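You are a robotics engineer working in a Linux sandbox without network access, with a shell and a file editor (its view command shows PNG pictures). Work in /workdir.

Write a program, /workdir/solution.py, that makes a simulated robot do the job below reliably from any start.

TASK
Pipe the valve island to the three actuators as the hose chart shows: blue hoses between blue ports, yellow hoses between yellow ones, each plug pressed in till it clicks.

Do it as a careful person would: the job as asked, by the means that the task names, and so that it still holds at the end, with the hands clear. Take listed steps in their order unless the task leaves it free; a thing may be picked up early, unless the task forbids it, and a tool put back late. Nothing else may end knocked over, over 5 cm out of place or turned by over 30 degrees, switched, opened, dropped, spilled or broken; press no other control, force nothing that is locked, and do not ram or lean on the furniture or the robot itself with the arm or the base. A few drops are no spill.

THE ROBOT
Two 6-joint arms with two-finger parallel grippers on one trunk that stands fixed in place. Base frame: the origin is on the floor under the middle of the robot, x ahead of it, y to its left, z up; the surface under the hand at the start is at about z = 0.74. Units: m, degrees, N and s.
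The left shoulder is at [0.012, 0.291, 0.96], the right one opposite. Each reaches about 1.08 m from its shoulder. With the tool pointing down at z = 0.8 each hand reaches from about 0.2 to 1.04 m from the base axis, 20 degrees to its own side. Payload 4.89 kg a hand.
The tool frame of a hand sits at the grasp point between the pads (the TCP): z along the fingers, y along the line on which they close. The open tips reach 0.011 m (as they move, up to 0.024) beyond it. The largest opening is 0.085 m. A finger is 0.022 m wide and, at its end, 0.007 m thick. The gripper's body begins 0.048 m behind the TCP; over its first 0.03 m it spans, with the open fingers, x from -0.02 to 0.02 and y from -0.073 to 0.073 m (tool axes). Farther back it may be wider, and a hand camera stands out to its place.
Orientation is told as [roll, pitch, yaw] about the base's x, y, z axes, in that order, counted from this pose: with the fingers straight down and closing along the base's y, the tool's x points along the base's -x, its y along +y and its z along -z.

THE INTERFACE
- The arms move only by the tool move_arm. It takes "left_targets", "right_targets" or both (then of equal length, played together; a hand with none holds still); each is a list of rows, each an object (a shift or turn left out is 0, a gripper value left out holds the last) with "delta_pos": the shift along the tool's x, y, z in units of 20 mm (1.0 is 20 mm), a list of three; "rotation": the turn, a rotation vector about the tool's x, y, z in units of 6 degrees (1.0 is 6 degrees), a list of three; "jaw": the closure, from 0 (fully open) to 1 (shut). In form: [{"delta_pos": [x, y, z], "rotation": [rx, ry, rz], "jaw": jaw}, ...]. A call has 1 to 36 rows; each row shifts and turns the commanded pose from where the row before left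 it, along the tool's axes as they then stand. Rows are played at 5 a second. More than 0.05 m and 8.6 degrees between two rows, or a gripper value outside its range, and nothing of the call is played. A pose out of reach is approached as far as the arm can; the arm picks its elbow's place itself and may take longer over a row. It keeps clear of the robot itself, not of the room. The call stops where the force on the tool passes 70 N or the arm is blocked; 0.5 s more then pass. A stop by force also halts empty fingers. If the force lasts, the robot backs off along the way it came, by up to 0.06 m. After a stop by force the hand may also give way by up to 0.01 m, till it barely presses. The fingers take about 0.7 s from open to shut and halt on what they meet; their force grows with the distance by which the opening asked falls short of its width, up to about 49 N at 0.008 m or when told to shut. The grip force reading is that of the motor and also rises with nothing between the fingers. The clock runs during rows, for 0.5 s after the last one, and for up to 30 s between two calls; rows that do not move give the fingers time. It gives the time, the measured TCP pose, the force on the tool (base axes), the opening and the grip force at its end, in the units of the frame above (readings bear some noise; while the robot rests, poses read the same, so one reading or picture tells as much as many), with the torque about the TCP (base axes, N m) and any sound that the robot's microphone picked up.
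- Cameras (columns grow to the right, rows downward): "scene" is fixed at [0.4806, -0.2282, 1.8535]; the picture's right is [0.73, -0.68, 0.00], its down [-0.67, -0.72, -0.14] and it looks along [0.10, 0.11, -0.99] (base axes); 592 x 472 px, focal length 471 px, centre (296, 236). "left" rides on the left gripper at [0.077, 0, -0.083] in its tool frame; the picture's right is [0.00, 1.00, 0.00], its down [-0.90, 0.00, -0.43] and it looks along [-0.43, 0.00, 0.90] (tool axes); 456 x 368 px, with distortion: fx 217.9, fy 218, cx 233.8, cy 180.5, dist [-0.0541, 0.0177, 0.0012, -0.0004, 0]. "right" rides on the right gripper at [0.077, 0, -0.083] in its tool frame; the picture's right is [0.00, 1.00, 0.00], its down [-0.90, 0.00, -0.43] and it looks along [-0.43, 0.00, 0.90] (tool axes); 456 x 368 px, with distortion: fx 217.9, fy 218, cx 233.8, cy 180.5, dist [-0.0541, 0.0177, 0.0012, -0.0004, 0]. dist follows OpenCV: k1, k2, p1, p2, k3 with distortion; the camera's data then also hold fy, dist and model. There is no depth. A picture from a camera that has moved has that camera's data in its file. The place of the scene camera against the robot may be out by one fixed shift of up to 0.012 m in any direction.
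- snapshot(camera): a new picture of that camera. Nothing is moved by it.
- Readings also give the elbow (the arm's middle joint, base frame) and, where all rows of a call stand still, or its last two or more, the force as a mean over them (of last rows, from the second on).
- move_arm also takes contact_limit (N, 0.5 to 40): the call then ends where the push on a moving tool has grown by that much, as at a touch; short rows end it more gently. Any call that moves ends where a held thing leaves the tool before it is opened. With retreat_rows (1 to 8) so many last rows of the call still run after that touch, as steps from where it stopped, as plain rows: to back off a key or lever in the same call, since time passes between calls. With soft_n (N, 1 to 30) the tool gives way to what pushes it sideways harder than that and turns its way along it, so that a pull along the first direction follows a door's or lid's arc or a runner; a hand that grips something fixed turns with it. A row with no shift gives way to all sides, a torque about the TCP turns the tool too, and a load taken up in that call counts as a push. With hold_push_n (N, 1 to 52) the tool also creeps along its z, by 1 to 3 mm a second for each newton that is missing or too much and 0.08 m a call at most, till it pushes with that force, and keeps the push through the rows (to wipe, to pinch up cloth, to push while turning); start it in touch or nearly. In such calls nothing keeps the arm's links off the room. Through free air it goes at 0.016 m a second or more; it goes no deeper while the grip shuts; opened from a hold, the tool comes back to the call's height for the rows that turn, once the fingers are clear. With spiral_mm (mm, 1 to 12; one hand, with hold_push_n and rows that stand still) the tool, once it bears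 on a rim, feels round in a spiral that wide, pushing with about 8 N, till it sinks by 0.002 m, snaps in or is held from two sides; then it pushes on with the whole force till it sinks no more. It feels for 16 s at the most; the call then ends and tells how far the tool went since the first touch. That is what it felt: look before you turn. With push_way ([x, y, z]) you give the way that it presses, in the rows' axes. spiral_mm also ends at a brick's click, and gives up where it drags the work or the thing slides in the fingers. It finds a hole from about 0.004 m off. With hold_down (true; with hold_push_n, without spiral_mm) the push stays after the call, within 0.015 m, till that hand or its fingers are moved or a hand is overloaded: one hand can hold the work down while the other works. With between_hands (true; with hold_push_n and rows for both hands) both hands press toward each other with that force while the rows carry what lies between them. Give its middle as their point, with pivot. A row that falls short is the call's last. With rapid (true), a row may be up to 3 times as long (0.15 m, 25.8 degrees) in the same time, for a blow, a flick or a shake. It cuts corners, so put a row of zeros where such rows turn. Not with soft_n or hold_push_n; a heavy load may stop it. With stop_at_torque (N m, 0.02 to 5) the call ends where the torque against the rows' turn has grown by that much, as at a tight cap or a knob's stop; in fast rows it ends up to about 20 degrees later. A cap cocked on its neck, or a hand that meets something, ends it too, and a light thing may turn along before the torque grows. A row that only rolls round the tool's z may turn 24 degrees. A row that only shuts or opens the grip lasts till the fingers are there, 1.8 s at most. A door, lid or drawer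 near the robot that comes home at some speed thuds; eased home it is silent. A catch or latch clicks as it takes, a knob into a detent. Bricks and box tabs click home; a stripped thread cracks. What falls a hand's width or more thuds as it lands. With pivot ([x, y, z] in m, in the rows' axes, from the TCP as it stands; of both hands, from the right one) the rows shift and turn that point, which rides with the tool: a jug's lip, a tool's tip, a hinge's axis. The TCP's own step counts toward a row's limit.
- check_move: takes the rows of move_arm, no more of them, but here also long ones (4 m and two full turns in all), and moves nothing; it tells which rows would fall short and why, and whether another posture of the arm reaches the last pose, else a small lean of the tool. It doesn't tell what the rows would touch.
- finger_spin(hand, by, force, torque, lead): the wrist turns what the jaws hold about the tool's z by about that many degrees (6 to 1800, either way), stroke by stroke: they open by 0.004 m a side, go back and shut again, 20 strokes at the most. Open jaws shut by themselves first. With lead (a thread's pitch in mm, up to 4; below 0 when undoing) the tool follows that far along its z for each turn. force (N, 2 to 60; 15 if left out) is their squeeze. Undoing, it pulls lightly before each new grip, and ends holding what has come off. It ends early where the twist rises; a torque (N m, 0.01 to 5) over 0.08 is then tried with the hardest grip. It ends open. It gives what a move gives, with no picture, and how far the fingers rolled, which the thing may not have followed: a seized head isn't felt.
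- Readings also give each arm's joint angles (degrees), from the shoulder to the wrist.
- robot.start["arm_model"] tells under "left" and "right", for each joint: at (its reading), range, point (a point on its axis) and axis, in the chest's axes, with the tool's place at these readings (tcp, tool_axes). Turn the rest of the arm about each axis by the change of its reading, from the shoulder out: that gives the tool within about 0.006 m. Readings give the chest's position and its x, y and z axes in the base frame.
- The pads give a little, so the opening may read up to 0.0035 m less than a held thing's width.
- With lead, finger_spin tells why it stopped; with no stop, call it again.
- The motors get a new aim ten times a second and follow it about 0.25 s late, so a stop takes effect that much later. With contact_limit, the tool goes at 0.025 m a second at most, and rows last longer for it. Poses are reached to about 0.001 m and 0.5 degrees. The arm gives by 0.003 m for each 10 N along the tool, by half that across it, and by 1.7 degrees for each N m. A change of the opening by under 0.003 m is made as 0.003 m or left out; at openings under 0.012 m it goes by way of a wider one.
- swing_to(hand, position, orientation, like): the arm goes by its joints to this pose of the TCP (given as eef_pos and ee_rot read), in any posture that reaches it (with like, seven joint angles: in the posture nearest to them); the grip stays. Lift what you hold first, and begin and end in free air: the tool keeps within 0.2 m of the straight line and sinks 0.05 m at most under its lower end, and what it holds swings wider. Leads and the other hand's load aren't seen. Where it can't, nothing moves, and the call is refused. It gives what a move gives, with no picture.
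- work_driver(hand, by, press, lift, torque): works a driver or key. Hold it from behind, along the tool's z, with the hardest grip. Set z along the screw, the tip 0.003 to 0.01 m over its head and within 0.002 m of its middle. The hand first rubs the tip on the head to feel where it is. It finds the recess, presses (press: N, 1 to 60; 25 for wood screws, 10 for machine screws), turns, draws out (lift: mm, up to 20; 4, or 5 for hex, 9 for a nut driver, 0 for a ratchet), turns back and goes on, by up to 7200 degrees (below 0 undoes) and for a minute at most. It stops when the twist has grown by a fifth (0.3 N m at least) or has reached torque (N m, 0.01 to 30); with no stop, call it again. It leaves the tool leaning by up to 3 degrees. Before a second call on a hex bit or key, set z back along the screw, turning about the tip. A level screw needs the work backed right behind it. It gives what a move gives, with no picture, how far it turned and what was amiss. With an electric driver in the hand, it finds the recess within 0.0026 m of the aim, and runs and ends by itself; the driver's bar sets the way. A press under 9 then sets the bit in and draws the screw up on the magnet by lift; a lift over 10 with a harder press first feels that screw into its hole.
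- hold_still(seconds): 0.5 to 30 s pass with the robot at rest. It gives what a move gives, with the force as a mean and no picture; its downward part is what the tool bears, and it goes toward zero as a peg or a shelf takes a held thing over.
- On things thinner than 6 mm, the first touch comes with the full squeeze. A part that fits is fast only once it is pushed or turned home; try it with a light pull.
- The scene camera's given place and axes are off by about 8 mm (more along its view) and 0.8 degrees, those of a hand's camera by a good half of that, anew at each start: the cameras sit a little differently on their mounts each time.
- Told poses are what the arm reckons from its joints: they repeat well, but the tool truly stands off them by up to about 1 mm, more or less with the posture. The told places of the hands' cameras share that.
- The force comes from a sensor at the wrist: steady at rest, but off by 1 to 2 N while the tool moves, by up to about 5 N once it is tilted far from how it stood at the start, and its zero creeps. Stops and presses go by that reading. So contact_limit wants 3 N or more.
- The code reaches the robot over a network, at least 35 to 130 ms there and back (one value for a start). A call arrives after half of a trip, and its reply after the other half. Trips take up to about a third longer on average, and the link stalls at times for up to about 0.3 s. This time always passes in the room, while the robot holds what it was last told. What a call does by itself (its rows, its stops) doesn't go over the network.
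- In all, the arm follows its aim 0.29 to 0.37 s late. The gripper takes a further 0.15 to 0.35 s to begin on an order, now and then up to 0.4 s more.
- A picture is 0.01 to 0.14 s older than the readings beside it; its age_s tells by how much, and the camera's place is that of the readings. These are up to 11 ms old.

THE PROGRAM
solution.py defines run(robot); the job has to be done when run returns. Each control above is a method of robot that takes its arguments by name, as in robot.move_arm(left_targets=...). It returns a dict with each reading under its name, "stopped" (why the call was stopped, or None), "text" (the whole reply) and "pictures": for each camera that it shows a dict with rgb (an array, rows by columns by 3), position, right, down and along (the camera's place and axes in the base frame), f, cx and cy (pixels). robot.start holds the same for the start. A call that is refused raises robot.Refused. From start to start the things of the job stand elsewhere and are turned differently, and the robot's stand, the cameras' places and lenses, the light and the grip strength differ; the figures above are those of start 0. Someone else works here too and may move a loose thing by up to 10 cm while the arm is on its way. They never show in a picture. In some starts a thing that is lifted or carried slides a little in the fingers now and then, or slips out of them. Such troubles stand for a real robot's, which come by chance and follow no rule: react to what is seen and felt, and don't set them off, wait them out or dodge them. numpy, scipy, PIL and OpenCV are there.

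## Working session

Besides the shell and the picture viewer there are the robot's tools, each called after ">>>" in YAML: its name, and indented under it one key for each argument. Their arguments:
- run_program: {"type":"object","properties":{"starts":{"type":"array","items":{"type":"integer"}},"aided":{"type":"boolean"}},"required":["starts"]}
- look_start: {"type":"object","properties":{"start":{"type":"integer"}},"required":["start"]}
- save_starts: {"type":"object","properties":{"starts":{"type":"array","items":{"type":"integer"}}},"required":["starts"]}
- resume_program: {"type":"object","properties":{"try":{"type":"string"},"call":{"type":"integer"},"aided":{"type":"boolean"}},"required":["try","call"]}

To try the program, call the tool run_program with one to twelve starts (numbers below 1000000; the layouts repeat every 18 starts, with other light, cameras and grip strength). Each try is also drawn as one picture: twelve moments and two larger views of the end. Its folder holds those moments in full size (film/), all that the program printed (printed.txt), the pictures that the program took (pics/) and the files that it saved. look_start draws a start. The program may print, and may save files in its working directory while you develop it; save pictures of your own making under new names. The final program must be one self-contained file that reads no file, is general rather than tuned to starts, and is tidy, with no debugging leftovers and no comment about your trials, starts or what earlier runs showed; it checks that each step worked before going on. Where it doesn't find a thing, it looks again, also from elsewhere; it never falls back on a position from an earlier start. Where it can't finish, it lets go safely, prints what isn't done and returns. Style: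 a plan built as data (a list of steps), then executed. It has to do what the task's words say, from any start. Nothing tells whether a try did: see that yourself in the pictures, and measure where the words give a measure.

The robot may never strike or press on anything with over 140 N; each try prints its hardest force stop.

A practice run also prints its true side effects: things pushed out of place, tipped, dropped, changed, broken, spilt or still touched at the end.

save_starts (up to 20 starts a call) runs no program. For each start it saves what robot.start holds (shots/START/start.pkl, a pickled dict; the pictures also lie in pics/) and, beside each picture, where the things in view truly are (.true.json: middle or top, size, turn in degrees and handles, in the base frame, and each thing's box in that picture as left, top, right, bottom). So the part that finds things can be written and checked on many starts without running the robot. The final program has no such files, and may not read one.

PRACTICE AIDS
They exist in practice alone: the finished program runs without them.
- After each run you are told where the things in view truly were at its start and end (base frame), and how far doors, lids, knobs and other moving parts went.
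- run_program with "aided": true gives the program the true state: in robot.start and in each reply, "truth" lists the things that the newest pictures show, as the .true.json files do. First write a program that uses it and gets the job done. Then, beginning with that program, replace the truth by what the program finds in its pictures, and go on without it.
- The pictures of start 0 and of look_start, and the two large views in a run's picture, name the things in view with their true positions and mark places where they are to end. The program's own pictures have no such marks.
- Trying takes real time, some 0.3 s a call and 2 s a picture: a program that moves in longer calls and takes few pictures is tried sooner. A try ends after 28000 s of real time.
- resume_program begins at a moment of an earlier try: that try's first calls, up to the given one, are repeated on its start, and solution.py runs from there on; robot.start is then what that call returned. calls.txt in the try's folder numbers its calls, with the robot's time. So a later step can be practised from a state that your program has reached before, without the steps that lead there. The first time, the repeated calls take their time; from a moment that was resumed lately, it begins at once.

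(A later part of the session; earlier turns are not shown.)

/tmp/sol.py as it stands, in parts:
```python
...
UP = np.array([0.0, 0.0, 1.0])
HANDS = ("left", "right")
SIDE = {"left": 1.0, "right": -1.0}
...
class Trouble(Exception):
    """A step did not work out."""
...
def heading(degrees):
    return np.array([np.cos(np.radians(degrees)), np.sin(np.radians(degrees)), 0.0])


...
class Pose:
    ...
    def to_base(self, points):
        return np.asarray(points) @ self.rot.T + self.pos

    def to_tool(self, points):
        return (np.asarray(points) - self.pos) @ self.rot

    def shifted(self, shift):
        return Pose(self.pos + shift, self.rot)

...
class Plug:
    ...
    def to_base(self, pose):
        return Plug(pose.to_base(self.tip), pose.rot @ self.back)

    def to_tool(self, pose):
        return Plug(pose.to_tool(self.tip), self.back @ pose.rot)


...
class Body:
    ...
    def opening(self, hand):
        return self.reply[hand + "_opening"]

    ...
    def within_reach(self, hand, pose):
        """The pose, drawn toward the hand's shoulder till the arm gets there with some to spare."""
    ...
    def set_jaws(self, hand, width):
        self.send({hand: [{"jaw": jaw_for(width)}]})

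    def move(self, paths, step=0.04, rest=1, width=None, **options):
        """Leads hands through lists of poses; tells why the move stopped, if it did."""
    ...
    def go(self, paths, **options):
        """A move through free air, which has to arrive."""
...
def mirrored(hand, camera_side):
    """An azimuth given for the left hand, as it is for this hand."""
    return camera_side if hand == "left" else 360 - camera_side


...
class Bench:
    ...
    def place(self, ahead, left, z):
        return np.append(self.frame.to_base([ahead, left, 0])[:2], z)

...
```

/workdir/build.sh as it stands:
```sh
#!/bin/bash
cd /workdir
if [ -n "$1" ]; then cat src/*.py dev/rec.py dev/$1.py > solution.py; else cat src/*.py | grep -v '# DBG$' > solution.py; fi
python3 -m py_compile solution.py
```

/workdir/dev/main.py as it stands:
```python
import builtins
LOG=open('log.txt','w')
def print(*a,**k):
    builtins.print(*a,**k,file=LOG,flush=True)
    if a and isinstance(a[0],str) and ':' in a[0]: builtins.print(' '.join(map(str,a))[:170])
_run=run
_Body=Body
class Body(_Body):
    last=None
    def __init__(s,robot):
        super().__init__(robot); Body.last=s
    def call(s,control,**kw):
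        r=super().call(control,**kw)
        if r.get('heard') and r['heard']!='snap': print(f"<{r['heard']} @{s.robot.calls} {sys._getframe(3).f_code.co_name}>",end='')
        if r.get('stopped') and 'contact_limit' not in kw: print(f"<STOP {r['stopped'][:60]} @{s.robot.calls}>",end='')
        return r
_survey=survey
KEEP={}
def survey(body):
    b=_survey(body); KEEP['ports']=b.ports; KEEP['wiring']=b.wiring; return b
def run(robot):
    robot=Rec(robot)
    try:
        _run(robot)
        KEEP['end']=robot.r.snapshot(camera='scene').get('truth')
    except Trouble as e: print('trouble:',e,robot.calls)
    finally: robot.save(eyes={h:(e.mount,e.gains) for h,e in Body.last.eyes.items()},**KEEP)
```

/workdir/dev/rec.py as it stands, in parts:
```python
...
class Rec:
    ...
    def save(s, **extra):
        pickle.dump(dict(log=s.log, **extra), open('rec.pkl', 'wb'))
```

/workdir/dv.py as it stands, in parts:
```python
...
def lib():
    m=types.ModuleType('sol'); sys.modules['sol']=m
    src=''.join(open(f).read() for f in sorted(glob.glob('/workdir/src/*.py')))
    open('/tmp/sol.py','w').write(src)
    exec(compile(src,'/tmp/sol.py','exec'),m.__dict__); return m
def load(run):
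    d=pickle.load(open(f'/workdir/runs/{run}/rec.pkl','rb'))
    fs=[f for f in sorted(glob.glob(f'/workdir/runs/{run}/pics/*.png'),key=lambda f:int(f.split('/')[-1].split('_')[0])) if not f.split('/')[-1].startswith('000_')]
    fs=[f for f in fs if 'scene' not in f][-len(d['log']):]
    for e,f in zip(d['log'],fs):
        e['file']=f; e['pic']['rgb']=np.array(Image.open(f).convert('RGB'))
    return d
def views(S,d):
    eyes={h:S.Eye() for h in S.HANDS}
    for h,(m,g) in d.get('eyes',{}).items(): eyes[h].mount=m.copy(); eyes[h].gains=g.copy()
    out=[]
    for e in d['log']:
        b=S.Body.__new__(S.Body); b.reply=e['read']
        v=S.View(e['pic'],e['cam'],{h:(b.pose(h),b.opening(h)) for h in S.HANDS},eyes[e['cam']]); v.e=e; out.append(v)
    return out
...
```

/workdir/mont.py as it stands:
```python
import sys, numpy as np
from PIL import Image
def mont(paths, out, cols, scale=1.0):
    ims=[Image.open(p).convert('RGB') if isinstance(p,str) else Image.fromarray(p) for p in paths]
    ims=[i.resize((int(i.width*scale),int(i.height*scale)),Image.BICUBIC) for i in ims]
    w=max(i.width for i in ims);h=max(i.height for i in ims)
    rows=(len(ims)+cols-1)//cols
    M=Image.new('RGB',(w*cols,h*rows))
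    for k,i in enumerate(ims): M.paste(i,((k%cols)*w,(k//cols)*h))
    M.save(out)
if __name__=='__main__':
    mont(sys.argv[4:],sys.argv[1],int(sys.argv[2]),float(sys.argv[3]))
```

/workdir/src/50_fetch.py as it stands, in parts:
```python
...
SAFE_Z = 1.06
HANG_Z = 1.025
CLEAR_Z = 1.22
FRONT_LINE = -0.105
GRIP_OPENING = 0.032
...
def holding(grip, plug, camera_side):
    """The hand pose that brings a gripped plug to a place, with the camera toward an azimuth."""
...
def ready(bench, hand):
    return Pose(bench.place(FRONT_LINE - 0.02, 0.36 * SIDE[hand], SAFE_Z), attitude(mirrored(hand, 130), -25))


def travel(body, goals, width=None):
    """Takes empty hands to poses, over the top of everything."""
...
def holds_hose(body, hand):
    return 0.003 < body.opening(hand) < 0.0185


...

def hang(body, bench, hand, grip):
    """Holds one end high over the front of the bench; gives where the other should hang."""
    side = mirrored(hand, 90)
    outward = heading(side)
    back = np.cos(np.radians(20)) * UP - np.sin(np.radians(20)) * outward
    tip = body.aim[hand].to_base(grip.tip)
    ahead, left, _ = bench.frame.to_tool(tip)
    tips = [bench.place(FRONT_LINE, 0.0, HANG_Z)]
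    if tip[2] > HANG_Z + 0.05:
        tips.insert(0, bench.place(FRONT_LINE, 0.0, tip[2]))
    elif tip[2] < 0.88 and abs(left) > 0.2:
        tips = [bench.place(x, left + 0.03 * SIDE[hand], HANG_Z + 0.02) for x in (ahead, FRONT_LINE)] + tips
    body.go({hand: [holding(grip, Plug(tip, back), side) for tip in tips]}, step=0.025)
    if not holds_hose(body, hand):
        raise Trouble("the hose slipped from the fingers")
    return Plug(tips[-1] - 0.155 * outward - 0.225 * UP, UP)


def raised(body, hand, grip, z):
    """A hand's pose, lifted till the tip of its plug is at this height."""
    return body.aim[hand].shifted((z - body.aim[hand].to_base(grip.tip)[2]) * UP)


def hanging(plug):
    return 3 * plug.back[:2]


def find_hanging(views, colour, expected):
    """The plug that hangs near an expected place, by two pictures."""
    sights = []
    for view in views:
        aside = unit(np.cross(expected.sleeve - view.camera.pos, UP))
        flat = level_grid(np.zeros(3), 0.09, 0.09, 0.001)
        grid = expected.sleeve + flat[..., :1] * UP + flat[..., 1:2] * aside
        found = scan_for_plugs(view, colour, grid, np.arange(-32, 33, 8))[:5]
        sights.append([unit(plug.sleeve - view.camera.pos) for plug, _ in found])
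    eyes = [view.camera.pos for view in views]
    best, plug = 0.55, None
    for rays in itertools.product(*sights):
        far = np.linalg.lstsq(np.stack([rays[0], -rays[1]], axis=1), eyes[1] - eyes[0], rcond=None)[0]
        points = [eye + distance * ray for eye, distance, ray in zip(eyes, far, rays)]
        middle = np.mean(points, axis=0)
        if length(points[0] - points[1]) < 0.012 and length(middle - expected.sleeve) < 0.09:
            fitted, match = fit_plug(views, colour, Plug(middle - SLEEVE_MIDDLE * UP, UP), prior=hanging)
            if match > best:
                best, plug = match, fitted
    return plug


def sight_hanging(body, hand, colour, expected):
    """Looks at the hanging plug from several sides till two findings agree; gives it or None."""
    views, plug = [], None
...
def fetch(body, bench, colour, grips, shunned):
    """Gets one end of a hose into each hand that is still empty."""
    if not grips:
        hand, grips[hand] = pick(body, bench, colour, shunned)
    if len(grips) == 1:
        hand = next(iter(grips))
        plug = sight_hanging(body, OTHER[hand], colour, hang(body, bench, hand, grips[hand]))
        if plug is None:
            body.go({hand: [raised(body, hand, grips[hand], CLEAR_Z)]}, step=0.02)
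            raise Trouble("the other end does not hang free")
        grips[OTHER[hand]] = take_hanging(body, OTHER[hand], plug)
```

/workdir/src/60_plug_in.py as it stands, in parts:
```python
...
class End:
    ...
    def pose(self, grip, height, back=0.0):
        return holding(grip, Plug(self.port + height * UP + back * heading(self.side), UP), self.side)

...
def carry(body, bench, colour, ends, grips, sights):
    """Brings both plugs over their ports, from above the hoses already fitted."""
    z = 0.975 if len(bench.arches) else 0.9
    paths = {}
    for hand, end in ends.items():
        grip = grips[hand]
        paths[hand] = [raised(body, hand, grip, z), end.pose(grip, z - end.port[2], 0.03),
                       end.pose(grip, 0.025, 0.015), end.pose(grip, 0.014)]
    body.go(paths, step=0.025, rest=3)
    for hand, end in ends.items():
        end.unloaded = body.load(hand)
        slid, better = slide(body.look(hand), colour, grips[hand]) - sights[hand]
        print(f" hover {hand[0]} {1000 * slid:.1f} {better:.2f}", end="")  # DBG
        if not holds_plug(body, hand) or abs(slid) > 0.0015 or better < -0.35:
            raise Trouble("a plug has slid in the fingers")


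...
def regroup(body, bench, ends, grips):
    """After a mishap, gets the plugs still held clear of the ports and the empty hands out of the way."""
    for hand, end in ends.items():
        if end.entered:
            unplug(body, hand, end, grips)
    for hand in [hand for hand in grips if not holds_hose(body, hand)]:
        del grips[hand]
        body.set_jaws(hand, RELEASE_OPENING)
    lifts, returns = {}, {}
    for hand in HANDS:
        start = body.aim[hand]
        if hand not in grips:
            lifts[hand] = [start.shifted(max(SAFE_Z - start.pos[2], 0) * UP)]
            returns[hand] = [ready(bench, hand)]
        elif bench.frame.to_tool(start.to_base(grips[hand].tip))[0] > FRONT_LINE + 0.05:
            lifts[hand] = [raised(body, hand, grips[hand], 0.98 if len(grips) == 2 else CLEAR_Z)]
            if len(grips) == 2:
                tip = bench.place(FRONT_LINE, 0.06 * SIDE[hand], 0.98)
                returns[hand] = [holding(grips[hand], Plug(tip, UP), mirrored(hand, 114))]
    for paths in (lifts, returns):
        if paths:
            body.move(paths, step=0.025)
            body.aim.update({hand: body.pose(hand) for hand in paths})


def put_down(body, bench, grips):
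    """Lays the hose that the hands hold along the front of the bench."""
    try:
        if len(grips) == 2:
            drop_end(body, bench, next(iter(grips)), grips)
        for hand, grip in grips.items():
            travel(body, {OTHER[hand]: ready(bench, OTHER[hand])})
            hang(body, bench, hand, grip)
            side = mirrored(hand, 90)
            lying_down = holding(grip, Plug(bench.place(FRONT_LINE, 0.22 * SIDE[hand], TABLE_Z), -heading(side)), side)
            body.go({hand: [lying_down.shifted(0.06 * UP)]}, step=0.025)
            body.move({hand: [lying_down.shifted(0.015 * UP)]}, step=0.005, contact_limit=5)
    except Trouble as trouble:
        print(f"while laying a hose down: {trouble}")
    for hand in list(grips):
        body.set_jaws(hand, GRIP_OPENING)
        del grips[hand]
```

```bash
cd /workdir && python3 - <<'E'
def sub(f,a,b):
    s=open(f).read(); assert s.count(a)==1,(f,a); open(f,'w').write(s.replace(a,b))
def between(f,a,b,new):
    s=open(f).read(); i=s.index(a); j=s.index(b,i) if b else len(s); open(f,'w').write(s[:i]+new+s[j:])
f='src/50_fetch.py'
between(f,'def hang(body','def hanging(plug)','''def raised(body, hand, grip, z):
    """A hand's pose, lifted till the tip of its plug is at this height."""
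    return body.aim[hand].shifted((z - body.aim[hand].to_base(grip.tip)[2]) * UP)


def hoist(body, hand, grip):
    """Lifts one end so high that the other comes clear of the fitted hoses."""
    body.move({hand: [body.within_reach(hand, raised(body, hand, grip, CLEAR_Z))]}, step=0.025)


def hang(body, bench, hand, grip):
    """Holds one end high over the front of the bench; gives where the other should hang."""
    side = mirrored(hand, 90)
    outward = heading(side)
    back = np.cos(np.radians(20)) * UP - np.sin(np.radians(20)) * outward

    def at(ahead, left, z):
        return holding(grip, Plug(bench.place(ahead, left, z), back), side)

    tip = body.aim[hand].to_base(grip.tip)
    ahead, left, _ = bench.frame.to_tool(tip)
    path = []
    if tip[2] > HANG_Z + 0.05:
        path = [body.within_reach(hand, at(FRONT_LINE, 0.0, tip[2]))]
    elif tip[2] < 0.88 and abs(left) > 0.2:
        path = [at(x, left + 0.03 * SIDE[hand], HANG_Z + 0.02) for x in (ahead, FRONT_LINE)]
    body.go({hand: path + [at(FRONT_LINE, 0.0, HANG_Z)]}, step=0.025)
    if not holds_hose(body, hand):
        raise Trouble("the hose slipped from the fingers")
    return Plug(bench.place(FRONT_LINE, 0.0, HANG_Z - 0.225) - 0.155 * outward, UP)


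''')
sub(f,'''            body.go({hand: [raised(body, hand, grips[hand], CLEAR_Z)]}, step=0.02)
''','''            hoist(body, hand, grips[hand])
''')
f='src/60_plug_in.py'
between(f,'    lifts, returns = {}, {}','def put_down','''    over_ports = [hand for hand, grip in grips.items()
                  if bench.frame.to_tool(body.aim[hand].to_base(grip.tip))[0] > FRONT_LINE + 0.05]
    if len(grips) < 2:
        travel(body, {hand: ready(bench, hand) for hand in HANDS if hand not in grips}, check=False)
        for hand in over_ports:
            hoist(body, hand, grips[hand])
    elif over_ports:
        body.move({hand: [raised(body, hand, grip, CARRY_Z),
                          holding(grip, Plug(bench.place(FRONT_LINE, 0.06 * SIDE[hand], CARRY_Z), UP), mirrored(hand, 114))]
                   for hand, grip in grips.items()}, step=0.025)


''')
E
```

```text
(no output)
```

```bash
cd /workdir && python3 - <<'E'
def sub(f,a,b):
    s=open(f).read(); assert s.count(a)==1,(f,a); open(f,'w').write(s.replace(a,b))
def between(f,a,b,new):
    s=open(f).read(); i=s.index(a); j=s.index(b,i) if b else len(s); open(f,'w').write(s[:i]+new+s[j:])
f='src/50_fetch.py'
between(f,'def hoist(body','def hang(','''def hoisted(body, hand, grip):
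    """A hand's pose, lifted so high that the hose's loose end comes clear of the fitted hoses."""
    return body.within_reach(hand, raised(body, hand, grip, CLEAR_Z))


''')
sub(f,'            hoist(body, hand, grips[hand])\n','            body.go({hand: [hoisted(body, hand, grips[hand])]}, step=0.025)\n')
sub(f,'CLEAR_Z = 1.22\n','CARRY_Z = 0.975\nCLEAR_Z = 1.22\n')
f='src/60_plug_in.py'
between(f,'    over_ports = [hand','def put_down','''    lifts, returns = {}, {}
    for hand in HANDS:
        start, grip = body.aim[hand], grips.get(hand)
        over_ports = grip and bench.frame.to_tool(start.to_base(grip.tip))[0] > FRONT_LINE + 0.05
        if not grip:
            lifts[hand] = [start.shifted(max(SAFE_Z - start.pos[2], 0) * UP)]
            returns[hand] = [ready(bench, hand)]
        elif over_ports and len(grips) == 1:
            lifts[hand] = [hoisted(body, hand, grip)]
        elif over_ports:
            lifts[hand] = [raised(body, hand, grip, CARRY_Z)]
            tip = bench.place(FRONT_LINE, 0.06 * SIDE[hand], CARRY_Z)
            returns[hand] = [holding(grip, Plug(tip, UP), mirrored(hand, 114))]
    for paths in (lifts, returns):
        if paths:
            body.move(paths, step=0.025)
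            body.aim.update({hand: body.pose(hand) for hand in paths})


''')
sub(f,'z = 0.975 if len(bench.arches) else 0.9','z = CARRY_Z if len(bench.arches) else 0.9')
E
./build.sh main; cat > dev/fault.py <<'E'
exec(open('/dev/null').read())
E
rm dev/fault.py; sed -n '/^def regroup/,$p' src/60_plug_in.py
```

```text
def regroup(body, bench, ends, grips):
    """After a mishap, gets the plugs still held clear of the ports and the empty hands out of the way."""
    for hand, end in ends.items():
        if end.entered:
            unplug(body, hand, end, grips)
    for hand in [hand for hand in grips if not holds_hose(body, hand)]:
        del grips[hand]
        body.set_jaws(hand, RELEASE_OPENING)
    lifts, returns = {}, {}
    for hand in HANDS:
        start, grip = body.aim[hand], grips.get(hand)
        over_ports = grip and bench.frame.to_tool(start.to_base(grip.tip))[0] > FRONT_LINE + 0.05
        if not grip:
            lifts[hand] = [start.shifted(max(SAFE_Z - start.pos[2], 0) * UP)]
            returns[hand] = [ready(bench, hand)]
        elif over_ports and len(grips) == 1:
            lifts[hand] = [hoisted(body, hand, grip)]
        elif over_ports:
            lifts[hand] = [raised(body, hand, grip, CARRY_Z)]
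            tip = bench.place(FRONT_LINE, 0.06 * SIDE[hand], CARRY_Z)
            returns[hand] = [holding(grip, Plug(tip, UP), mirrored(hand, 114))]
    for paths in (lifts, returns):
        if paths:
            body.move(paths, step=0.025)
            body.aim.update({hand: body.pose(hand) for hand in paths})


def put_down(body, bench, grips):
    """Lays the hose that the hands hold along the front of the bench."""
    try:
        if len(grips) == 2:
            drop_end(body, bench, next(iter(grips)), grips)
        for hand, grip in grips.items():
            travel(body, {OTHER[hand]: ready(bench, OTHER[hand])})
            hang(body, bench, hand, grip)
            side = mirrored(hand, 90)
            lying_down = holding(grip, Plug(bench.place(FRONT_LINE, 0.22 * SIDE[hand], TABLE_Z), -heading(side)), side)
            body.go({hand: [lying_down.shifted(0.06 * UP)]}, step=0.025)
            body.move({hand: [lying_down.shifted(0.015 * UP)]}, step=0.005, contact_limit=5)
    except Trouble as trouble:
        print(f"while laying a hose down: {trouble}")
    for hand in list(grips):
        body.set_jaws(hand, GRIP_OPENING)
        del grips[hand]
```

```bash
cd /workdir && python3 - <<'E'
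def sub(f,a,b):
    s=open(f).read(); assert s.count(a)==1,(f,a); open(f,'w').write(s.replace(a,b))
f='src/60_plug_in.py'
sub(f,'''            body.aim.update({hand: body.pose(hand) for hand in paths})
''','''            body.aim.update({hand: body.pose(hand) for hand in paths})
        if not all(holds_hose(body, hand) for hand in grips):
            regroup(body, bench, ends, grips)
            return
''')
E
cat dev/main.py > dev/fault.py; cat >> dev/fault.py <<'E'
DONE=set()
_carry=carry
def carry(body,bench,colour,ends,grips,sights):
    n=len(bench.arches)//30; seed=int(abs(bench.ports[0,0,0,1])*1e6)
    if n in DONE or n in (0,): return _carry(body,bench,colour,ends,grips,sights)
    DONE.add(n)
    if n==1 or (n==5 and seed%2):
        put_down(body,bench,grips); raise Trouble('INJECT put down')
    hand=HANDS[(seed//2+n)%2]
    if n==3:
        body.go({h:[raised(body,h,grips[h],CARRY_Z),e.pose(grips[h],CARRY_Z-e.port[2],0.03)] for h,e in ends.items()},step=.025)
    elif n==2: return _carry(body,bench,colour,ends,grips,sights)
    else: _carry(body,bench,colour,ends,grips,sights)
    body.set_jaws(hand,.04); body.move({hand:[body.aim[hand]]},rest=4); body.set_jaws(hand,0)
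    raise Trouble(f'INJECT drop {hand} opening {body.opening(hand)}')
E
./build.sh fault
```

```text
(no output)
```

>>> run_program:
  starts: [107,105,102,99,95,93]
  aided: true

```text
start 107: the program ran to its end; ended at 1584 s after 1143 calls; force stops 0; side effects: ai hose blue2 a on the floor; ai hose blue2 b on the floor; picture: runs/024_start107/film.png
truly, at the start (base frame, m): blue air hose middle [0.62, 0.102, 0.744]; blue hose plug middle [0.62, -0.086, 0.747], turned -179.0 degrees; blue hose plug middle [0.611, 0.29, 0.747], turned 1.0 degrees; blue air hose middle [0.652, 0.164, 0.744]; blue hose plug middle [0.663, -0.024, 0.747], turned -175.0 degrees; blue hose plug middle [0.632, 0.351, 0.747], turned 5.0 degrees; blue air hose middle [0.727, 0.182, 0.744]; blue hose plug middle [0.723, -0.006, 0.747], turned -180.0 degrees; blue hose plug middle [0.722, 0.37, 0.747], turned 0.0 degrees; yellow air hose middle [0.627, -0.368, 0.744]; yellow hose plug middle [0.608, -0.181, 0.747], turned 4.0 degrees; yellow hose plug middle [0.637, -0.556, 0.747], turned -176.0 degrees; yellow air hose middle [0.7, -0.254, 0.744]; yellow hose plug middle [0.728, -0.068, 0.747], turned -10.0 degrees; yellow hose plug middle [0.663, -0.438, 0.747], turned 170.0 degrees; yellow air hose middle [0.776, -0.318, 0.745]
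truly, at the end (base frame, m): blue air hose middle [0.84, -0.033, 0.916]; blue hose plug middle [0.88, -0.082, 0.834], turned -135.0 degrees; blue hose plug middle [0.788, -0.008, 0.806], turned 110.0 degrees; blue air hose middle [0.84, -0.039, 0.892]; blue hose plug middle [0.788, -0.156, 0.806], turned 160.0 degrees; blue hose plug middle [0.88, 0.087, 0.834], turned 40.0 degrees; blue air hose middle [0.387, 0.032, 0.009]; blue hose plug middle [0.567, 0.051, 0.008], turned -56.0 degrees; yellow air hose middle [0.845, -0.065, 0.914]; yellow hose plug middle [0.788, -0.044, 0.806], turned 80.0 degrees; yellow hose plug middle [0.88, -0.119, 0.834], turned -168.0 degrees; yellow air hose middle [0.839, -0.076, 0.893]; yellow hose plug middle [0.88, 0.051, 0.834], turned 14.0 degrees; yellow hose plug middle [0.788, -0.192, 0.806], turned 135.0 degrees; yellow air hose middle [0.761, -0.155, 0.776]; yellow hose plug middle [0.689, -0.301, 0.748], turned -155.0 degrees
blue hose of valve 3: INJECT put down
yellow hose of valve 1: INJECT drop right opening 0.0
blue hose of valve 2: the other end does not hang free
blue hose of valve 2: the other end does not hang free
blue hose of valve 2: the other end does not hang free
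blue hose of valve 2: the other end does not hang free
blue hose of valve 2: no blue plug lies within reach
blue hose of valve 2: no blue plug lies within reach
blue hose of valve 2: no blue plug lies within reach
blue hose of valve 2: no blue plug lies within reach
blue hose of valve 2: no blue plug lies within reach
blue hose of valve 2: no blue plug lies within reach
blue hose of valve 2: no blue plug lies within reach
blue hose of valve 2: no blue plug lies within reach
blue hose of valve 2: no blue plug lies within reach
blue hose of valve 2: no blue plug lies within reach
blue hose of valve 2: no blue plug lies within reach
blue hose of valve 2: no blue plug lies within reach
yellow hose of valve 2: the other end does not hang free
yellow hose of valve 2: the other end does not hang free
yellow hose of valve 2: the other end does not hang free
yellow hose of valve 2: the other end does not hang free
yellow hose of valve 2: the other end does not hang free
yellow hose of valve 2: the other end does not hang free
yellow hose of valve 2: the other end does not hang free
yellow hose of valve 2: the other end does not hang free
yellow hose of valve 2: the other end does not hang free
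yellow hose of valve 2: the other end does not hang free
yellow hose of valve 2: the other end does not hang free
yellow hose of valve 2: the other end does not hang free
yellow hose of valve 2: the other end does not hang free
yellow hose of valve 2: the other end does not hang free
yellow hose of valve 2: the other end does not hang free
yellow hose of valve 2: the other end does not hang free
not done: blue hose of valve 2, yellow hose of valve 2

start 105: the program ran to its end; ended at 1174 s after 901 calls; force stops 0; side effects: ai hose blue2 a on the floor; ai hose blue2 b on the floor; picture: runs/024_start105/film.png
truly, at the start (base frame, m): blue air hose middle [0.719, 0.241, 0.744]; blue hose plug middle [0.682, 0.057, 0.747], turned 168.0 degrees; blue hose plug middle [0.733, 0.428, 0.747], turned -2.0 degrees; blue air hose middle [0.732, 0.166, 0.747]; blue hose plug middle [0.718, -0.019, 0.747], turned 170.0 degrees; blue hose plug middle [0.698, 0.348, 0.747], turned 19.0 degrees; blue air hose middle [0.88, 0.237, 0.744]; blue hose plug middle [0.883, 0.049, 0.747], turned -178.0 degrees; blue hose plug middle [0.868, 0.425, 0.747], turned 2.0 degrees; yellow air hose middle [0.676, -0.316, 0.744]; yellow hose plug middle [0.664, -0.129, 0.747], turned 2.0 degrees; yellow hose plug middle [0.679, -0.504, 0.747], turned -178.0 degrees; yellow air hose middle [0.8, -0.202, 0.747]; yellow hose plug middle [0.766, -0.018, 0.747], turned -75.0 degrees; yellow hose plug middle [0.816, -0.39, 0.747], turned -174.0 degrees; yellow air hose middle [0.874, -0.299, 0.744]
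truly, at the end (base frame, m): blue air hose middle [0.891, 0.011, 0.892]; blue hose plug middle [0.838, -0.106, 0.806], turned 162.0 degrees; blue hose plug middle [0.93, 0.138, 0.834], turned 37.0 degrees; blue air hose middle [0.892, 0.024, 0.914]; blue hose plug middle [0.93, -0.032, 0.834], turned -131.0 degrees; blue hose plug middle [0.838, 0.042, 0.806], turned 100.0 degrees; blue air hose middle [0.472, 0.051, 0.007]; blue hose plug middle [0.639, 0.119, 0.007], turned -40.0 degrees; blue hose plug middle [0.291, 0.047, 0.007], turned -116.0 degrees; yellow air hose middle [0.89, -0.007, 0.912]; yellow hose plug middle [0.838, 0.006, 0.806], turned 99.0 degrees; yellow hose plug middle [0.93, -0.068, 0.834], turned -160.0 degrees; yellow air hose middle [0.893, -0.144, 0.908]; yellow hose plug middle [0.838, -0.068, 0.806], turned 141.0 degrees; yellow hose plug middle [0.93, -0.238, 0.834], turned 127.0 degrees; yellow air hose middle [0.89, -0.026, 0.892]
blue hose of valve 3: INJECT put down
blue hose of valve 1: a plug sits badly in the fingers
yellow hose of valve 1: INJECT drop left opening 0.0
blue hose of valve 2: the other end does not hang free
blue hose of valve 2: the other end does not hang free
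blue hose of valve 2: the other end does not hang free
blue hose of valve 2: the other end does not hang free
blue hose of valve 2: no blue plug lies within reach
blue hose of valve 2: no blue plug lies within reach
blue hose of valve 2: no blue plug lies within reach
blue hose of valve 2: no blue plug lies within reach
blue hose of valve 2: no blue plug lies within reach
blue hose of valve 2: no blue plug lies within reach
blue hose of valve 2: no blue plug lies within reach
blue hose of valve 2: no blue plug lies within reach
blue hose of valve 2: no blue plug lies within reach
blue hose of valve 2: no blue plug lies within reach
blue hose of valve 2: no blue plug lies within reach
blue hose of valve 2: no blue plug lies within reach
yellow hose of valve 2: INJECT drop right opening 0.0
not done: blue hose of valve 2

start 102: the program ran to its end; ended at 1072 s after 765 calls; force stops 0; side effects: ai hose blue2 a on the floor; ai hose blue2 b on the floor; picture: runs/024_start102/film.png
truly, at the start (base frame, m): blue air hose middle [0.532, 0.081, 0.744]; blue hose plug middle [0.524, -0.107, 0.747], turned 179.0 degrees; blue hose plug middle [0.532, 0.269, 0.747], turned -1.0 degrees; blue air hose middle [0.583, 0.078, 0.744]; blue hose plug middle [0.577, -0.11, 0.747], turned 180.0 degrees; blue hose plug middle [0.578, 0.266, 0.747], turned 0.0 degrees; blue air hose middle [0.646, 0.08, 0.744]; blue hose plug middle [0.631, -0.108, 0.747], turned 177.0 degrees; blue hose plug middle [0.651, 0.268, 0.747], turned -3.0 degrees; yellow air hose middle [0.56, -0.5, 0.744]; yellow hose plug middle [0.518, -0.317, 0.747], turned 11.0 degrees; yellow hose plug middle [0.592, -0.685, 0.747], turned -169.0 degrees; yellow air hose middle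 [0.625, -0.365, 0.744]; yellow hose plug middle [0.597, -0.179, 0.747], turned 7.0 degrees; yellow hose plug middle [0.644, -0.552, 0.747], turned -173.0 degrees; yellow air hose middle [0.651, -0.125, 0.747]
truly, at the end (base frame, m): blue air hose middle [0.741, -0.133, 0.916]; blue hose plug middle [0.78, -0.182, 0.834], turned -133.0 degrees; blue hose plug middle [0.688, -0.108, 0.806], turned 110.0 degrees; blue air hose middle [0.742, -0.139, 0.893]; blue hose plug middle [0.688, -0.256, 0.807], turned 160.0 degrees; blue hose plug middle [0.78, -0.012, 0.834], turned 42.0 degrees; blue air hose middle [0.327, -0.064, 0.006]; blue hose plug middle [0.496, 0.006, 0.007], turned -43.0 degrees; yellow air hose middle [0.739, -0.157, 0.912]; yellow hose plug middle [0.688, -0.144, 0.806], turned 103.0 degrees; yellow hose plug middle [0.78, -0.218, 0.834], turned -164.0 degrees; yellow air hose middle [0.74, -0.176, 0.892]; yellow hose plug middle [0.78, -0.048, 0.834], turned 12.0 degrees; yellow hose plug middle [0.688, -0.292, 0.806], turned 134.0 degrees; yellow air hose middle [0.744, -0.292, 0.907]; yellow hose plug middle [0.688, -0.218, 0.806], turned 94.0 degrees
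blue hose of valve 3: INJECT put down
yellow hose of valve 1: INJECT drop left opening 0.0
blue hose of valve 2: the other end does not hang free
blue hose of valve 2: the other end does not hang free
blue hose of valve 2: the other end does not hang free
blue hose of valve 2: the other end does not hang free
blue hose of valve 2: no blue plug lies within reach
blue hose of valve 2: no blue plug lies within reach
blue hose of valve 2: no blue plug lies within reach
blue hose of valve 2: no blue plug lies within reach
blue hose of valve 2: no blue plug lies within reach
blue hose of valve 2: no blue plug lies within reach
blue hose of valve 2: no blue plug lies within reach
blue hose of valve 2: no blue plug lies within reach
blue hose of valve 2: no blue plug lies within reach
blue hose of valve 2: no blue plug lies within reach
blue hose of valve 2: no blue plug lies within reach
blue hose of valve 2: no blue plug lies within reach
yellow hose of valve 2: a plug sits badly in the fingers
yellow hose of valve 2: INJECT drop right opening 0.0
not done: blue hose of valve 2

start 99: the program ran to its end; ended at 1124 s after 829 calls; force stops 0; side effects: ai hose blue2 a on the floor; ai hose blue2 b on the floor; picture: runs/024_start99/film.png
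truly, at the start (base frame, m): blue air hose middle [0.629, 0.212, 0.744]; blue hose plug middle [0.628, 0.024, 0.747], turned -179.0 degrees; blue hose plug middle [0.621, 0.4, 0.747], turned 1.0 degrees; blue air hose middle [0.68, 0.254, 0.744]; blue hose plug middle [0.676, 0.066, 0.747], turned -180.0 degrees; blue hose plug middle [0.673, 0.442, 0.747], turned 0.0 degrees; blue air hose middle [0.748, 0.229, 0.744]; blue hose plug middle [0.728, 0.042, 0.747], turned 175.0 degrees; blue hose plug middle [0.759, 0.417, 0.747], turned -5.0 degrees; yellow air hose middle [0.63, -0.241, 0.744]; yellow hose plug middle [0.631, -0.053, 0.747], turned -2.0 degrees; yellow hose plug middle [0.62, -0.428, 0.747], turned 178.0 degrees; yellow air hose middle [0.677, -0.188, 0.744]; yellow hose plug middle [0.674, 0.0, 0.747], turned 0.0 degrees; yellow hose plug middle [0.672, -0.376, 0.747], turned 180.0 degrees; yellow air hose middle [0.754, -0.262, 0.744]
truly, at the end (base frame, m): blue air hose middle [0.841, 0.067, 0.916]; blue hose plug middle [0.88, 0.018, 0.834], turned -133.0 degrees; blue hose plug middle [0.788, 0.092, 0.806], turned 111.0 degrees; blue air hose middle [0.842, 0.061, 0.893]; blue hose plug middle [0.788, -0.056, 0.807], turned 159.0 degrees; blue hose plug middle [0.88, 0.187, 0.834], turned 42.0 degrees; blue air hose middle [0.565, 0.143, 0.007]; blue hose plug middle [0.39, 0.1, 0.008], turned -16.0 degrees; yellow air hose middle [0.845, -0.095, 0.908]; yellow hose plug middle [0.788, -0.018, 0.806], turned 80.0 degrees; yellow hose plug middle [0.88, -0.188, 0.834], turned 169.0 degrees; yellow air hose middle [0.839, 0.043, 0.912]; yellow hose plug middle [0.788, 0.056, 0.806], turned 95.0 degrees; yellow hose plug middle [0.88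, -0.018, 0.834], turned -162.0 degrees; yellow air hose middle [0.841, 0.023, 0.892]; yellow hose plug middle [0.88, 0.151, 0.834], turned 12.0 degrees
blue hose of valve 3: INJECT put down
yellow hose of valve 1: INJECT drop left opening 0.0
blue hose of valve 2: the other end does not hang free
blue hose of valve 2: the other end does not hang free
blue hose of valve 2: the other end does not hang free
blue hose of valve 2: the other end does not hang free
blue hose of valve 2: no blue plug lies within reach
blue hose of valve 2: no blue plug lies within reach
blue hose of valve 2: no blue plug lies within reach
blue hose of valve 2: no blue plug lies within reach
blue hose of valve 2: no blue plug lies within reach
blue hose of valve 2: no blue plug lies within reach
blue hose of valve 2: no blue plug lies within reach
blue hose of valve 2: no blue plug lies within reach
blue hose of valve 2: no blue plug lies within reach
blue hose of valve 2: no blue plug lies within reach
blue hose of valve 2: no blue plug lies within reach
blue hose of valve 2: no blue plug lies within reach
yellow hose of valve 2: INJECT drop right opening 0.0
not done: blue hose of valve 2

start 95: the program ran to its end; ended at 1101 s after 758 calls; force stops 0; side effects: ai hose blue2 a on the floor; ai hose blue2 b on the floor; picture: runs/024_start95/film.png
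truly, at the start (base frame, m): blue air hose middle [0.513, 0.05, 0.744]; blue hose plug middle [0.507, -0.138, 0.747], turned 180.0 degrees; blue hose plug middle [0.51, 0.238, 0.747], turned 0.0 degrees; blue air hose middle [0.608, 0.095, 0.744]; blue hose plug middle [0.602, -0.093, 0.747], turned 180.0 degrees; blue hose plug middle [0.605, 0.283, 0.747], turned 0.0 degrees; blue air hose middle [0.649, 0.034, 0.744]; blue hose plug middle [0.637, -0.154, 0.747], turned 178.0 degrees; blue hose plug middle [0.652, 0.222, 0.747], turned -2.0 degrees; yellow air hose middle [0.52, -0.448, 0.744]; yellow hose plug middle [0.518, -0.26, 0.747], turned -1.0 degrees; yellow hose plug middle [0.512, -0.636, 0.747], turned 179.0 degrees; yellow air hose middle [0.628, -0.485, 0.744]; yellow hose plug middle [0.555, -0.314, 0.747], turned 27.0 degrees; yellow hose plug middle [0.662, -0.669, 0.747], turned -175.0 degrees; yellow air hose middle [0.619, -0.405, 0.747]
truly, at the end (base frame, m): blue air hose middle [0.741, -0.132, 0.916]; blue hose plug middle [0.78, -0.182, 0.834], turned -131.0 degrees; blue hose plug middle [0.688, -0.108, 0.806], turned 111.0 degrees; blue air hose middle [0.741, -0.139, 0.892]; blue hose plug middle [0.688, -0.256, 0.806], turned 160.0 degrees; blue hose plug middle [0.78, -0.012, 0.834], turned 42.0 degrees; blue air hose middle [0.412, -0.059, 0.006]; blue hose plug middle [0.232, -0.09, 0.007], turned -88.0 degrees; yellow air hose middle [0.744, -0.291, 0.908]; yellow hose plug middle [0.688, -0.218, 0.806], turned 80.0 degrees; yellow hose plug middle [0.78, -0.388, 0.834], turned -162.0 degrees; yellow air hose middle [0.74, -0.176, 0.892]; yellow hose plug middle [0.78, -0.049, 0.834], turned 12.0 degrees; yellow hose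 plug middle [0.688, -0.292, 0.806], turned 135.0 degrees; yellow air hose middle [0.744, -0.163, 0.914]; yellow hose plug middle [0.688, -0.144, 0.806], turned 81.0 degrees
blue hose of valve 3: INJECT put down
yellow hose of valve 1: INJECT drop right opening 0.0
blue hose of valve 2: the other end does not hang free
blue hose of valve 2: the other end does not hang free
blue hose of valve 2: the other end does not hang free
blue hose of valve 2: the other end does not hang free
blue hose of valve 2: no blue plug lies within reach
blue hose of valve 2: no blue plug lies within reach
blue hose of valve 2: no blue plug lies within reach
blue hose of valve 2: no blue plug lies within reach
blue hose of valve 2: no blue plug lies within reach
blue hose of valve 2: no blue plug lies within reach
blue hose of valve 2: no blue plug lies within reach
blue hose of valve 2: no blue plug lies within reach
blue hose of valve 2: no blue plug lies within reach
blue hose of valve 2: no blue plug lies within reach
blue hose of valve 2: no blue plug lies within reach
blue hose of valve 2: no blue plug lies within reach
yellow hose of valve 2: INJECT drop left opening 0.0043
yellow hose of valve 2: a plug sits badly in the fingers
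not done: blue hose of valve 2

start 93: the program ran to its end; ended at 1197 s after 859 calls; force stops 0; side effects: ai hose blue1 a on the floor; ai hose blue1 b on the floor; picture: runs/024_start93/film.png
truly, at the start (base frame, m): blue air hose middle [0.578, 0.109, 0.744]; blue hose plug middle [0.581, -0.079, 0.747], turned -178.0 degrees; blue hose plug middle [0.566, 0.297, 0.747], turned 2.0 degrees; blue air hose middle [0.626, 0.063, 0.744]; blue hose plug middle [0.62, -0.125, 0.747], turned 180.0 degrees; blue hose plug middle [0.621, 0.251, 0.747], turned 0.0 degrees; blue air hose middle [0.755, 0.065, 0.747]; blue hose plug middle [0.776, -0.122, 0.747], turned 2.0 degrees; blue hose plug middle [0.735, 0.253, 0.747], turned 165.0 degrees; yellow air hose middle [0.578, -0.349, 0.744]; yellow hose plug middle [0.575, -0.161, 0.747], turned 0.0 degrees; yellow hose plug middle [0.573, -0.537, 0.747], turned 180.0 degrees; yellow air hose middle [0.644, -0.308, 0.744]; yellow hose plug middle [0.665, -0.122, 0.747], turned -8.0 degrees; yellow hose plug middle [0.613, -0.494, 0.747], turned 172.0 degrees; yellow air hose middle [0.775, -0.265, 0.747]
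truly, at the end (base frame, m): blue air hose middle [0.79, -0.089, 0.892]; blue hose plug middle [0.738, -0.206, 0.806], turned 162.0 degrees; blue hose plug middle [0.83, 0.037, 0.834], turned 41.0 degrees; blue air hose middle [0.48, -0.047, 0.006]; blue hose plug middle [0.3, -0.023, 0.007], turned -102.0 degrees; blue air hose middle [0.784, -0.081, 0.916]; blue hose plug middle [0.83, -0.132, 0.834], turned -12.0 degrees; blue hose plug middle [0.738, -0.058, 0.806], turned 18.0 degrees; yellow air hose middle [0.79, -0.108, 0.913]; yellow hose plug middle [0.738, -0.094, 0.806], turned 79.0 degrees; yellow hose plug middle [0.83, -0.168, 0.834], turned -162.0 degrees; yellow air hose middle [0.79, -0.126, 0.892]; yellow hose plug middle [0.83, 0.001, 0.834], turned 13.0 degrees; yellow hose plug middle [0.738, -0.242, 0.806], turned 137.0 degrees; yellow air hose middle [0.792, -0.247, 0.909]; yellow hose plug middle [0.738, -0.168, 0.807], turned -39.0 degrees
blue hose of valve 3: INJECT put down
blue hose of valve 1: a plug sits badly in the fingers
blue hose of valve 1: a plug is stuck at the mouth of its port
yellow hose of valve 1: INJECT drop left opening 0.0
blue hose of valve 2: the other end does not hang free
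blue hose of valve 2: the other end does not hang free
blue hose of valve 2: the other end does not hang free
blue hose of valve 2: the other end does not hang free
blue hose of valve 2: no blue plug lies within reach
blue hose of valve 2: no blue plug lies within reach
blue hose of valve 2: no blue plug lies within reach
blue hose of valve 2: no blue plug lies within reach
blue hose of valve 2: no blue plug lies within reach
blue hose of valve 2: no blue plug lies within reach
blue hose of valve 2: no blue plug lies within reach
blue hose of valve 2: no blue plug lies within reach
blue hose of valve 2: no blue plug lies within reach
blue hose of valve 2: no blue plug lies within reach
blue hose of valve 2: no blue plug lies within reach
blue hose of valve 2: no blue plug lies within reach
yellow hose of valve 2: a plug sits badly in the fingers
yellow hose of valve 2: INJECT drop right opening 0.0
not done: blue hose of valve 2
```

```bash
cd /workdir && sed -n '/^blue hose of valve 2 /,$p' runs/024_start99/log.txt | cut -c1-200 | head -14; python3 - <<'E'
from dv import *
S=lib(); d=load('024_start99'); V=views(S,d)
import re
c0=int(re.search(r'blue hose of valve 2 [\d.]+ (\d+)',open('runs/024_start99/log.txt').read()).group(1))
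sel=[v for v in V if c0<v.e['call']<c0+70]
for v in sel:
    print(v.e['call'],v.e['who'][2:4],v.hand,v.hands['left'][0].pos,v.hands['left'][1],[ (np.array(t['centre']),t['tilt']) for t in v.e['truth'] if t['name']=='blue hose plug' and abs(t['centre'][2]-.806)>.0015 and abs(t['centre'][2]-.834)>.0015])
ims=[v.raw for v in sel[:9]]
Image.fromarray(np.vstack([np.hstack(ims[:3]),np.hstack(ims[3:6]),np.hstack(ims[6:9])])).save('v/b.png')
E
```

```text
blue hose of valve 2 583.2 381
 pick left 20 [0.655 0.159] 124
blue hose of valve 2: the other end does not hang free
 at call 410
blue hose of valve 2: the other end does not hang free
 at call 430
blue hose of valve 2: the other end does not hang free
 at call 450
blue hose of valve 2: the other end does not hang free
 at call 470
<thud @478 put_down>blue hose of valve 2: no blue plug lies within reach
 at call 497
blue hose of valve 2: no blue plug lies within reach
 at call 518
384 ['look', 'choose_plug'] left [0.7785 0.3596 1.0296] 0.0316 [(array([ 0.693, -0.197,  0.747]), 90), (array([0.652, 0.164, 0.747]), 90)]
387 ['look', 'pick'] left [0.6888 0.1089 0.8355] 0.0316 [(array([ 0.693, -0.197,  0.747]), 90), (array([0.652, 0.164, 0.747]), 90)]
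389 ['look', 'pick'] left [0.6585 0.1544 0.7827] 0.0316 [(array([ 0.693, -0.197,  0.747]), 90), (array([0.652, 0.164, 0.747]), 90)]
396 ['look', 'sight_hanging'] right [0.6836 0.0073 1.0632] 0.0157 [(array([ 0.545, -0.11 ,  0.851]), 18), (array([ 0.683, -0.008,  1.045]), 20)]
398 ['look', 'sight_hanging'] right [0.6836 0.0074 1.0633] 0.0157 [(array([ 0.587, -0.081,  0.829]), 24), (array([ 0.683, -0.008,  1.045]), 20)]
400 ['look', 'sight_hanging'] right [0.6836 0.0073 1.0631] 0.0157 [(array([ 0.565, -0.096,  0.838]), 21), (array([ 0.683, -0.008,  1.045]), 20)]
402 ['look', 'sight_hanging'] right [0.6834 0.0072 1.0631] 0.0157 [(array([ 0.683, -0.008,  1.045]), 20)]
404 ['look', 'sight_hanging'] right [0.6835 0.0071 1.063 ] 0.0157 [(array([ 0.683, -0.008,  1.045]), 20)]
406 ['look', 'sight_hanging'] right [0.6833 0.0071 1.0631] 0.0157 [(array([ 0.683, -0.008,  1.045]), 20)]
408 ['look', 'sight_hanging'] right [0.6834 0.007  1.063 ] 0.0157 [(array([ 0.683, -0.008,  1.045]), 20)]
416 ['look', 'sight_hanging'] right [0.6835 0.0061 1.0626] 0.0157 [(array([ 0.683, -0.009,  1.045]), 20)]
418 ['look', 'sight_hanging'] right [0.6833 0.0065 1.0628] 0.0157 [(array([ 0.683, -0.008,  1.045]), 20)]
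420 ['look', 'sight_hanging'] right [0.6835 0.0064 1.0627] 0.0157 [(array([ 0.683, -0.008,  1.045]), 20)]
422 ['look', 'sight_hanging'] right [0.6833 0.0063 1.0627] 0.0157 [(array([ 0.683, -0.009,  1.045]), 20)]
424 ['look', 'sight_hanging'] right [0.6835 0.0065 1.0627] 0.0157 [(array([ 0.683, -0.008,  1.045]), 20)]
426 ['look', 'sight_hanging'] right [0.6832 0.0066 1.0628] 0.0157 [(array([ 0.683, -0.008,  1.045]), 20)]
428 ['look', 'sight_hanging'] right [0.6834 0.0063 1.0627] 0.0157 [(array([ 0.683, -0.009,  1.045]), 20)]
436 ['look', 'sight_hanging'] right [0.6829 0.007  1.0626] 0.0157 [(array([ 0.574, -0.092,  0.832]), 22), (array([ 0.683, -0.008,  1.045]), 20)]
438 ['look', 'sight_hanging'] right [0.6829 0.0071 1.0626] 0.0157 [(array([ 0.574, -0.092,  0.832]), 22), (array([ 0.683, -0.008,  1.045]), 20)]
440 ['look', 'sight_hanging'] right [0.6831 0.007  1.0626] 0.0157 [(array([ 0.574, -0.092,  0.832]), 22), (array([ 0.683, -0.008,  1.045]), 20)]
442 ['look', 'sight_hanging'] right [0.6828 0.0071 1.0626] 0.0157 [(array([ 0.574, -0.092,  0.832]), 22), (array([ 0.683, -0.008,  1.045]), 20)]
444 ['look', 'sight_hanging'] right [0.683  0.0069 1.0625] 0.0157 [(array([ 0.574, -0.092,  0.832]), 22), (array([ 0.683, -0.008,  1.045]), 20)]
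446 ['look', 'sight_hanging'] right [0.6829 0.0068 1.0625] 0.0157 [(array([ 0.574, -0.092,  0.832]), 22), (array([ 0.683, -0.008,  1.045]), 20)]
448 ['look', 'sight_hanging'] right [0.683  0.0067 1.0625] 0.0157 [(array([ 0.574, -0.092,  0.832]), 22), (array([ 0.683, -0.008,  1.045]), 20)]
```

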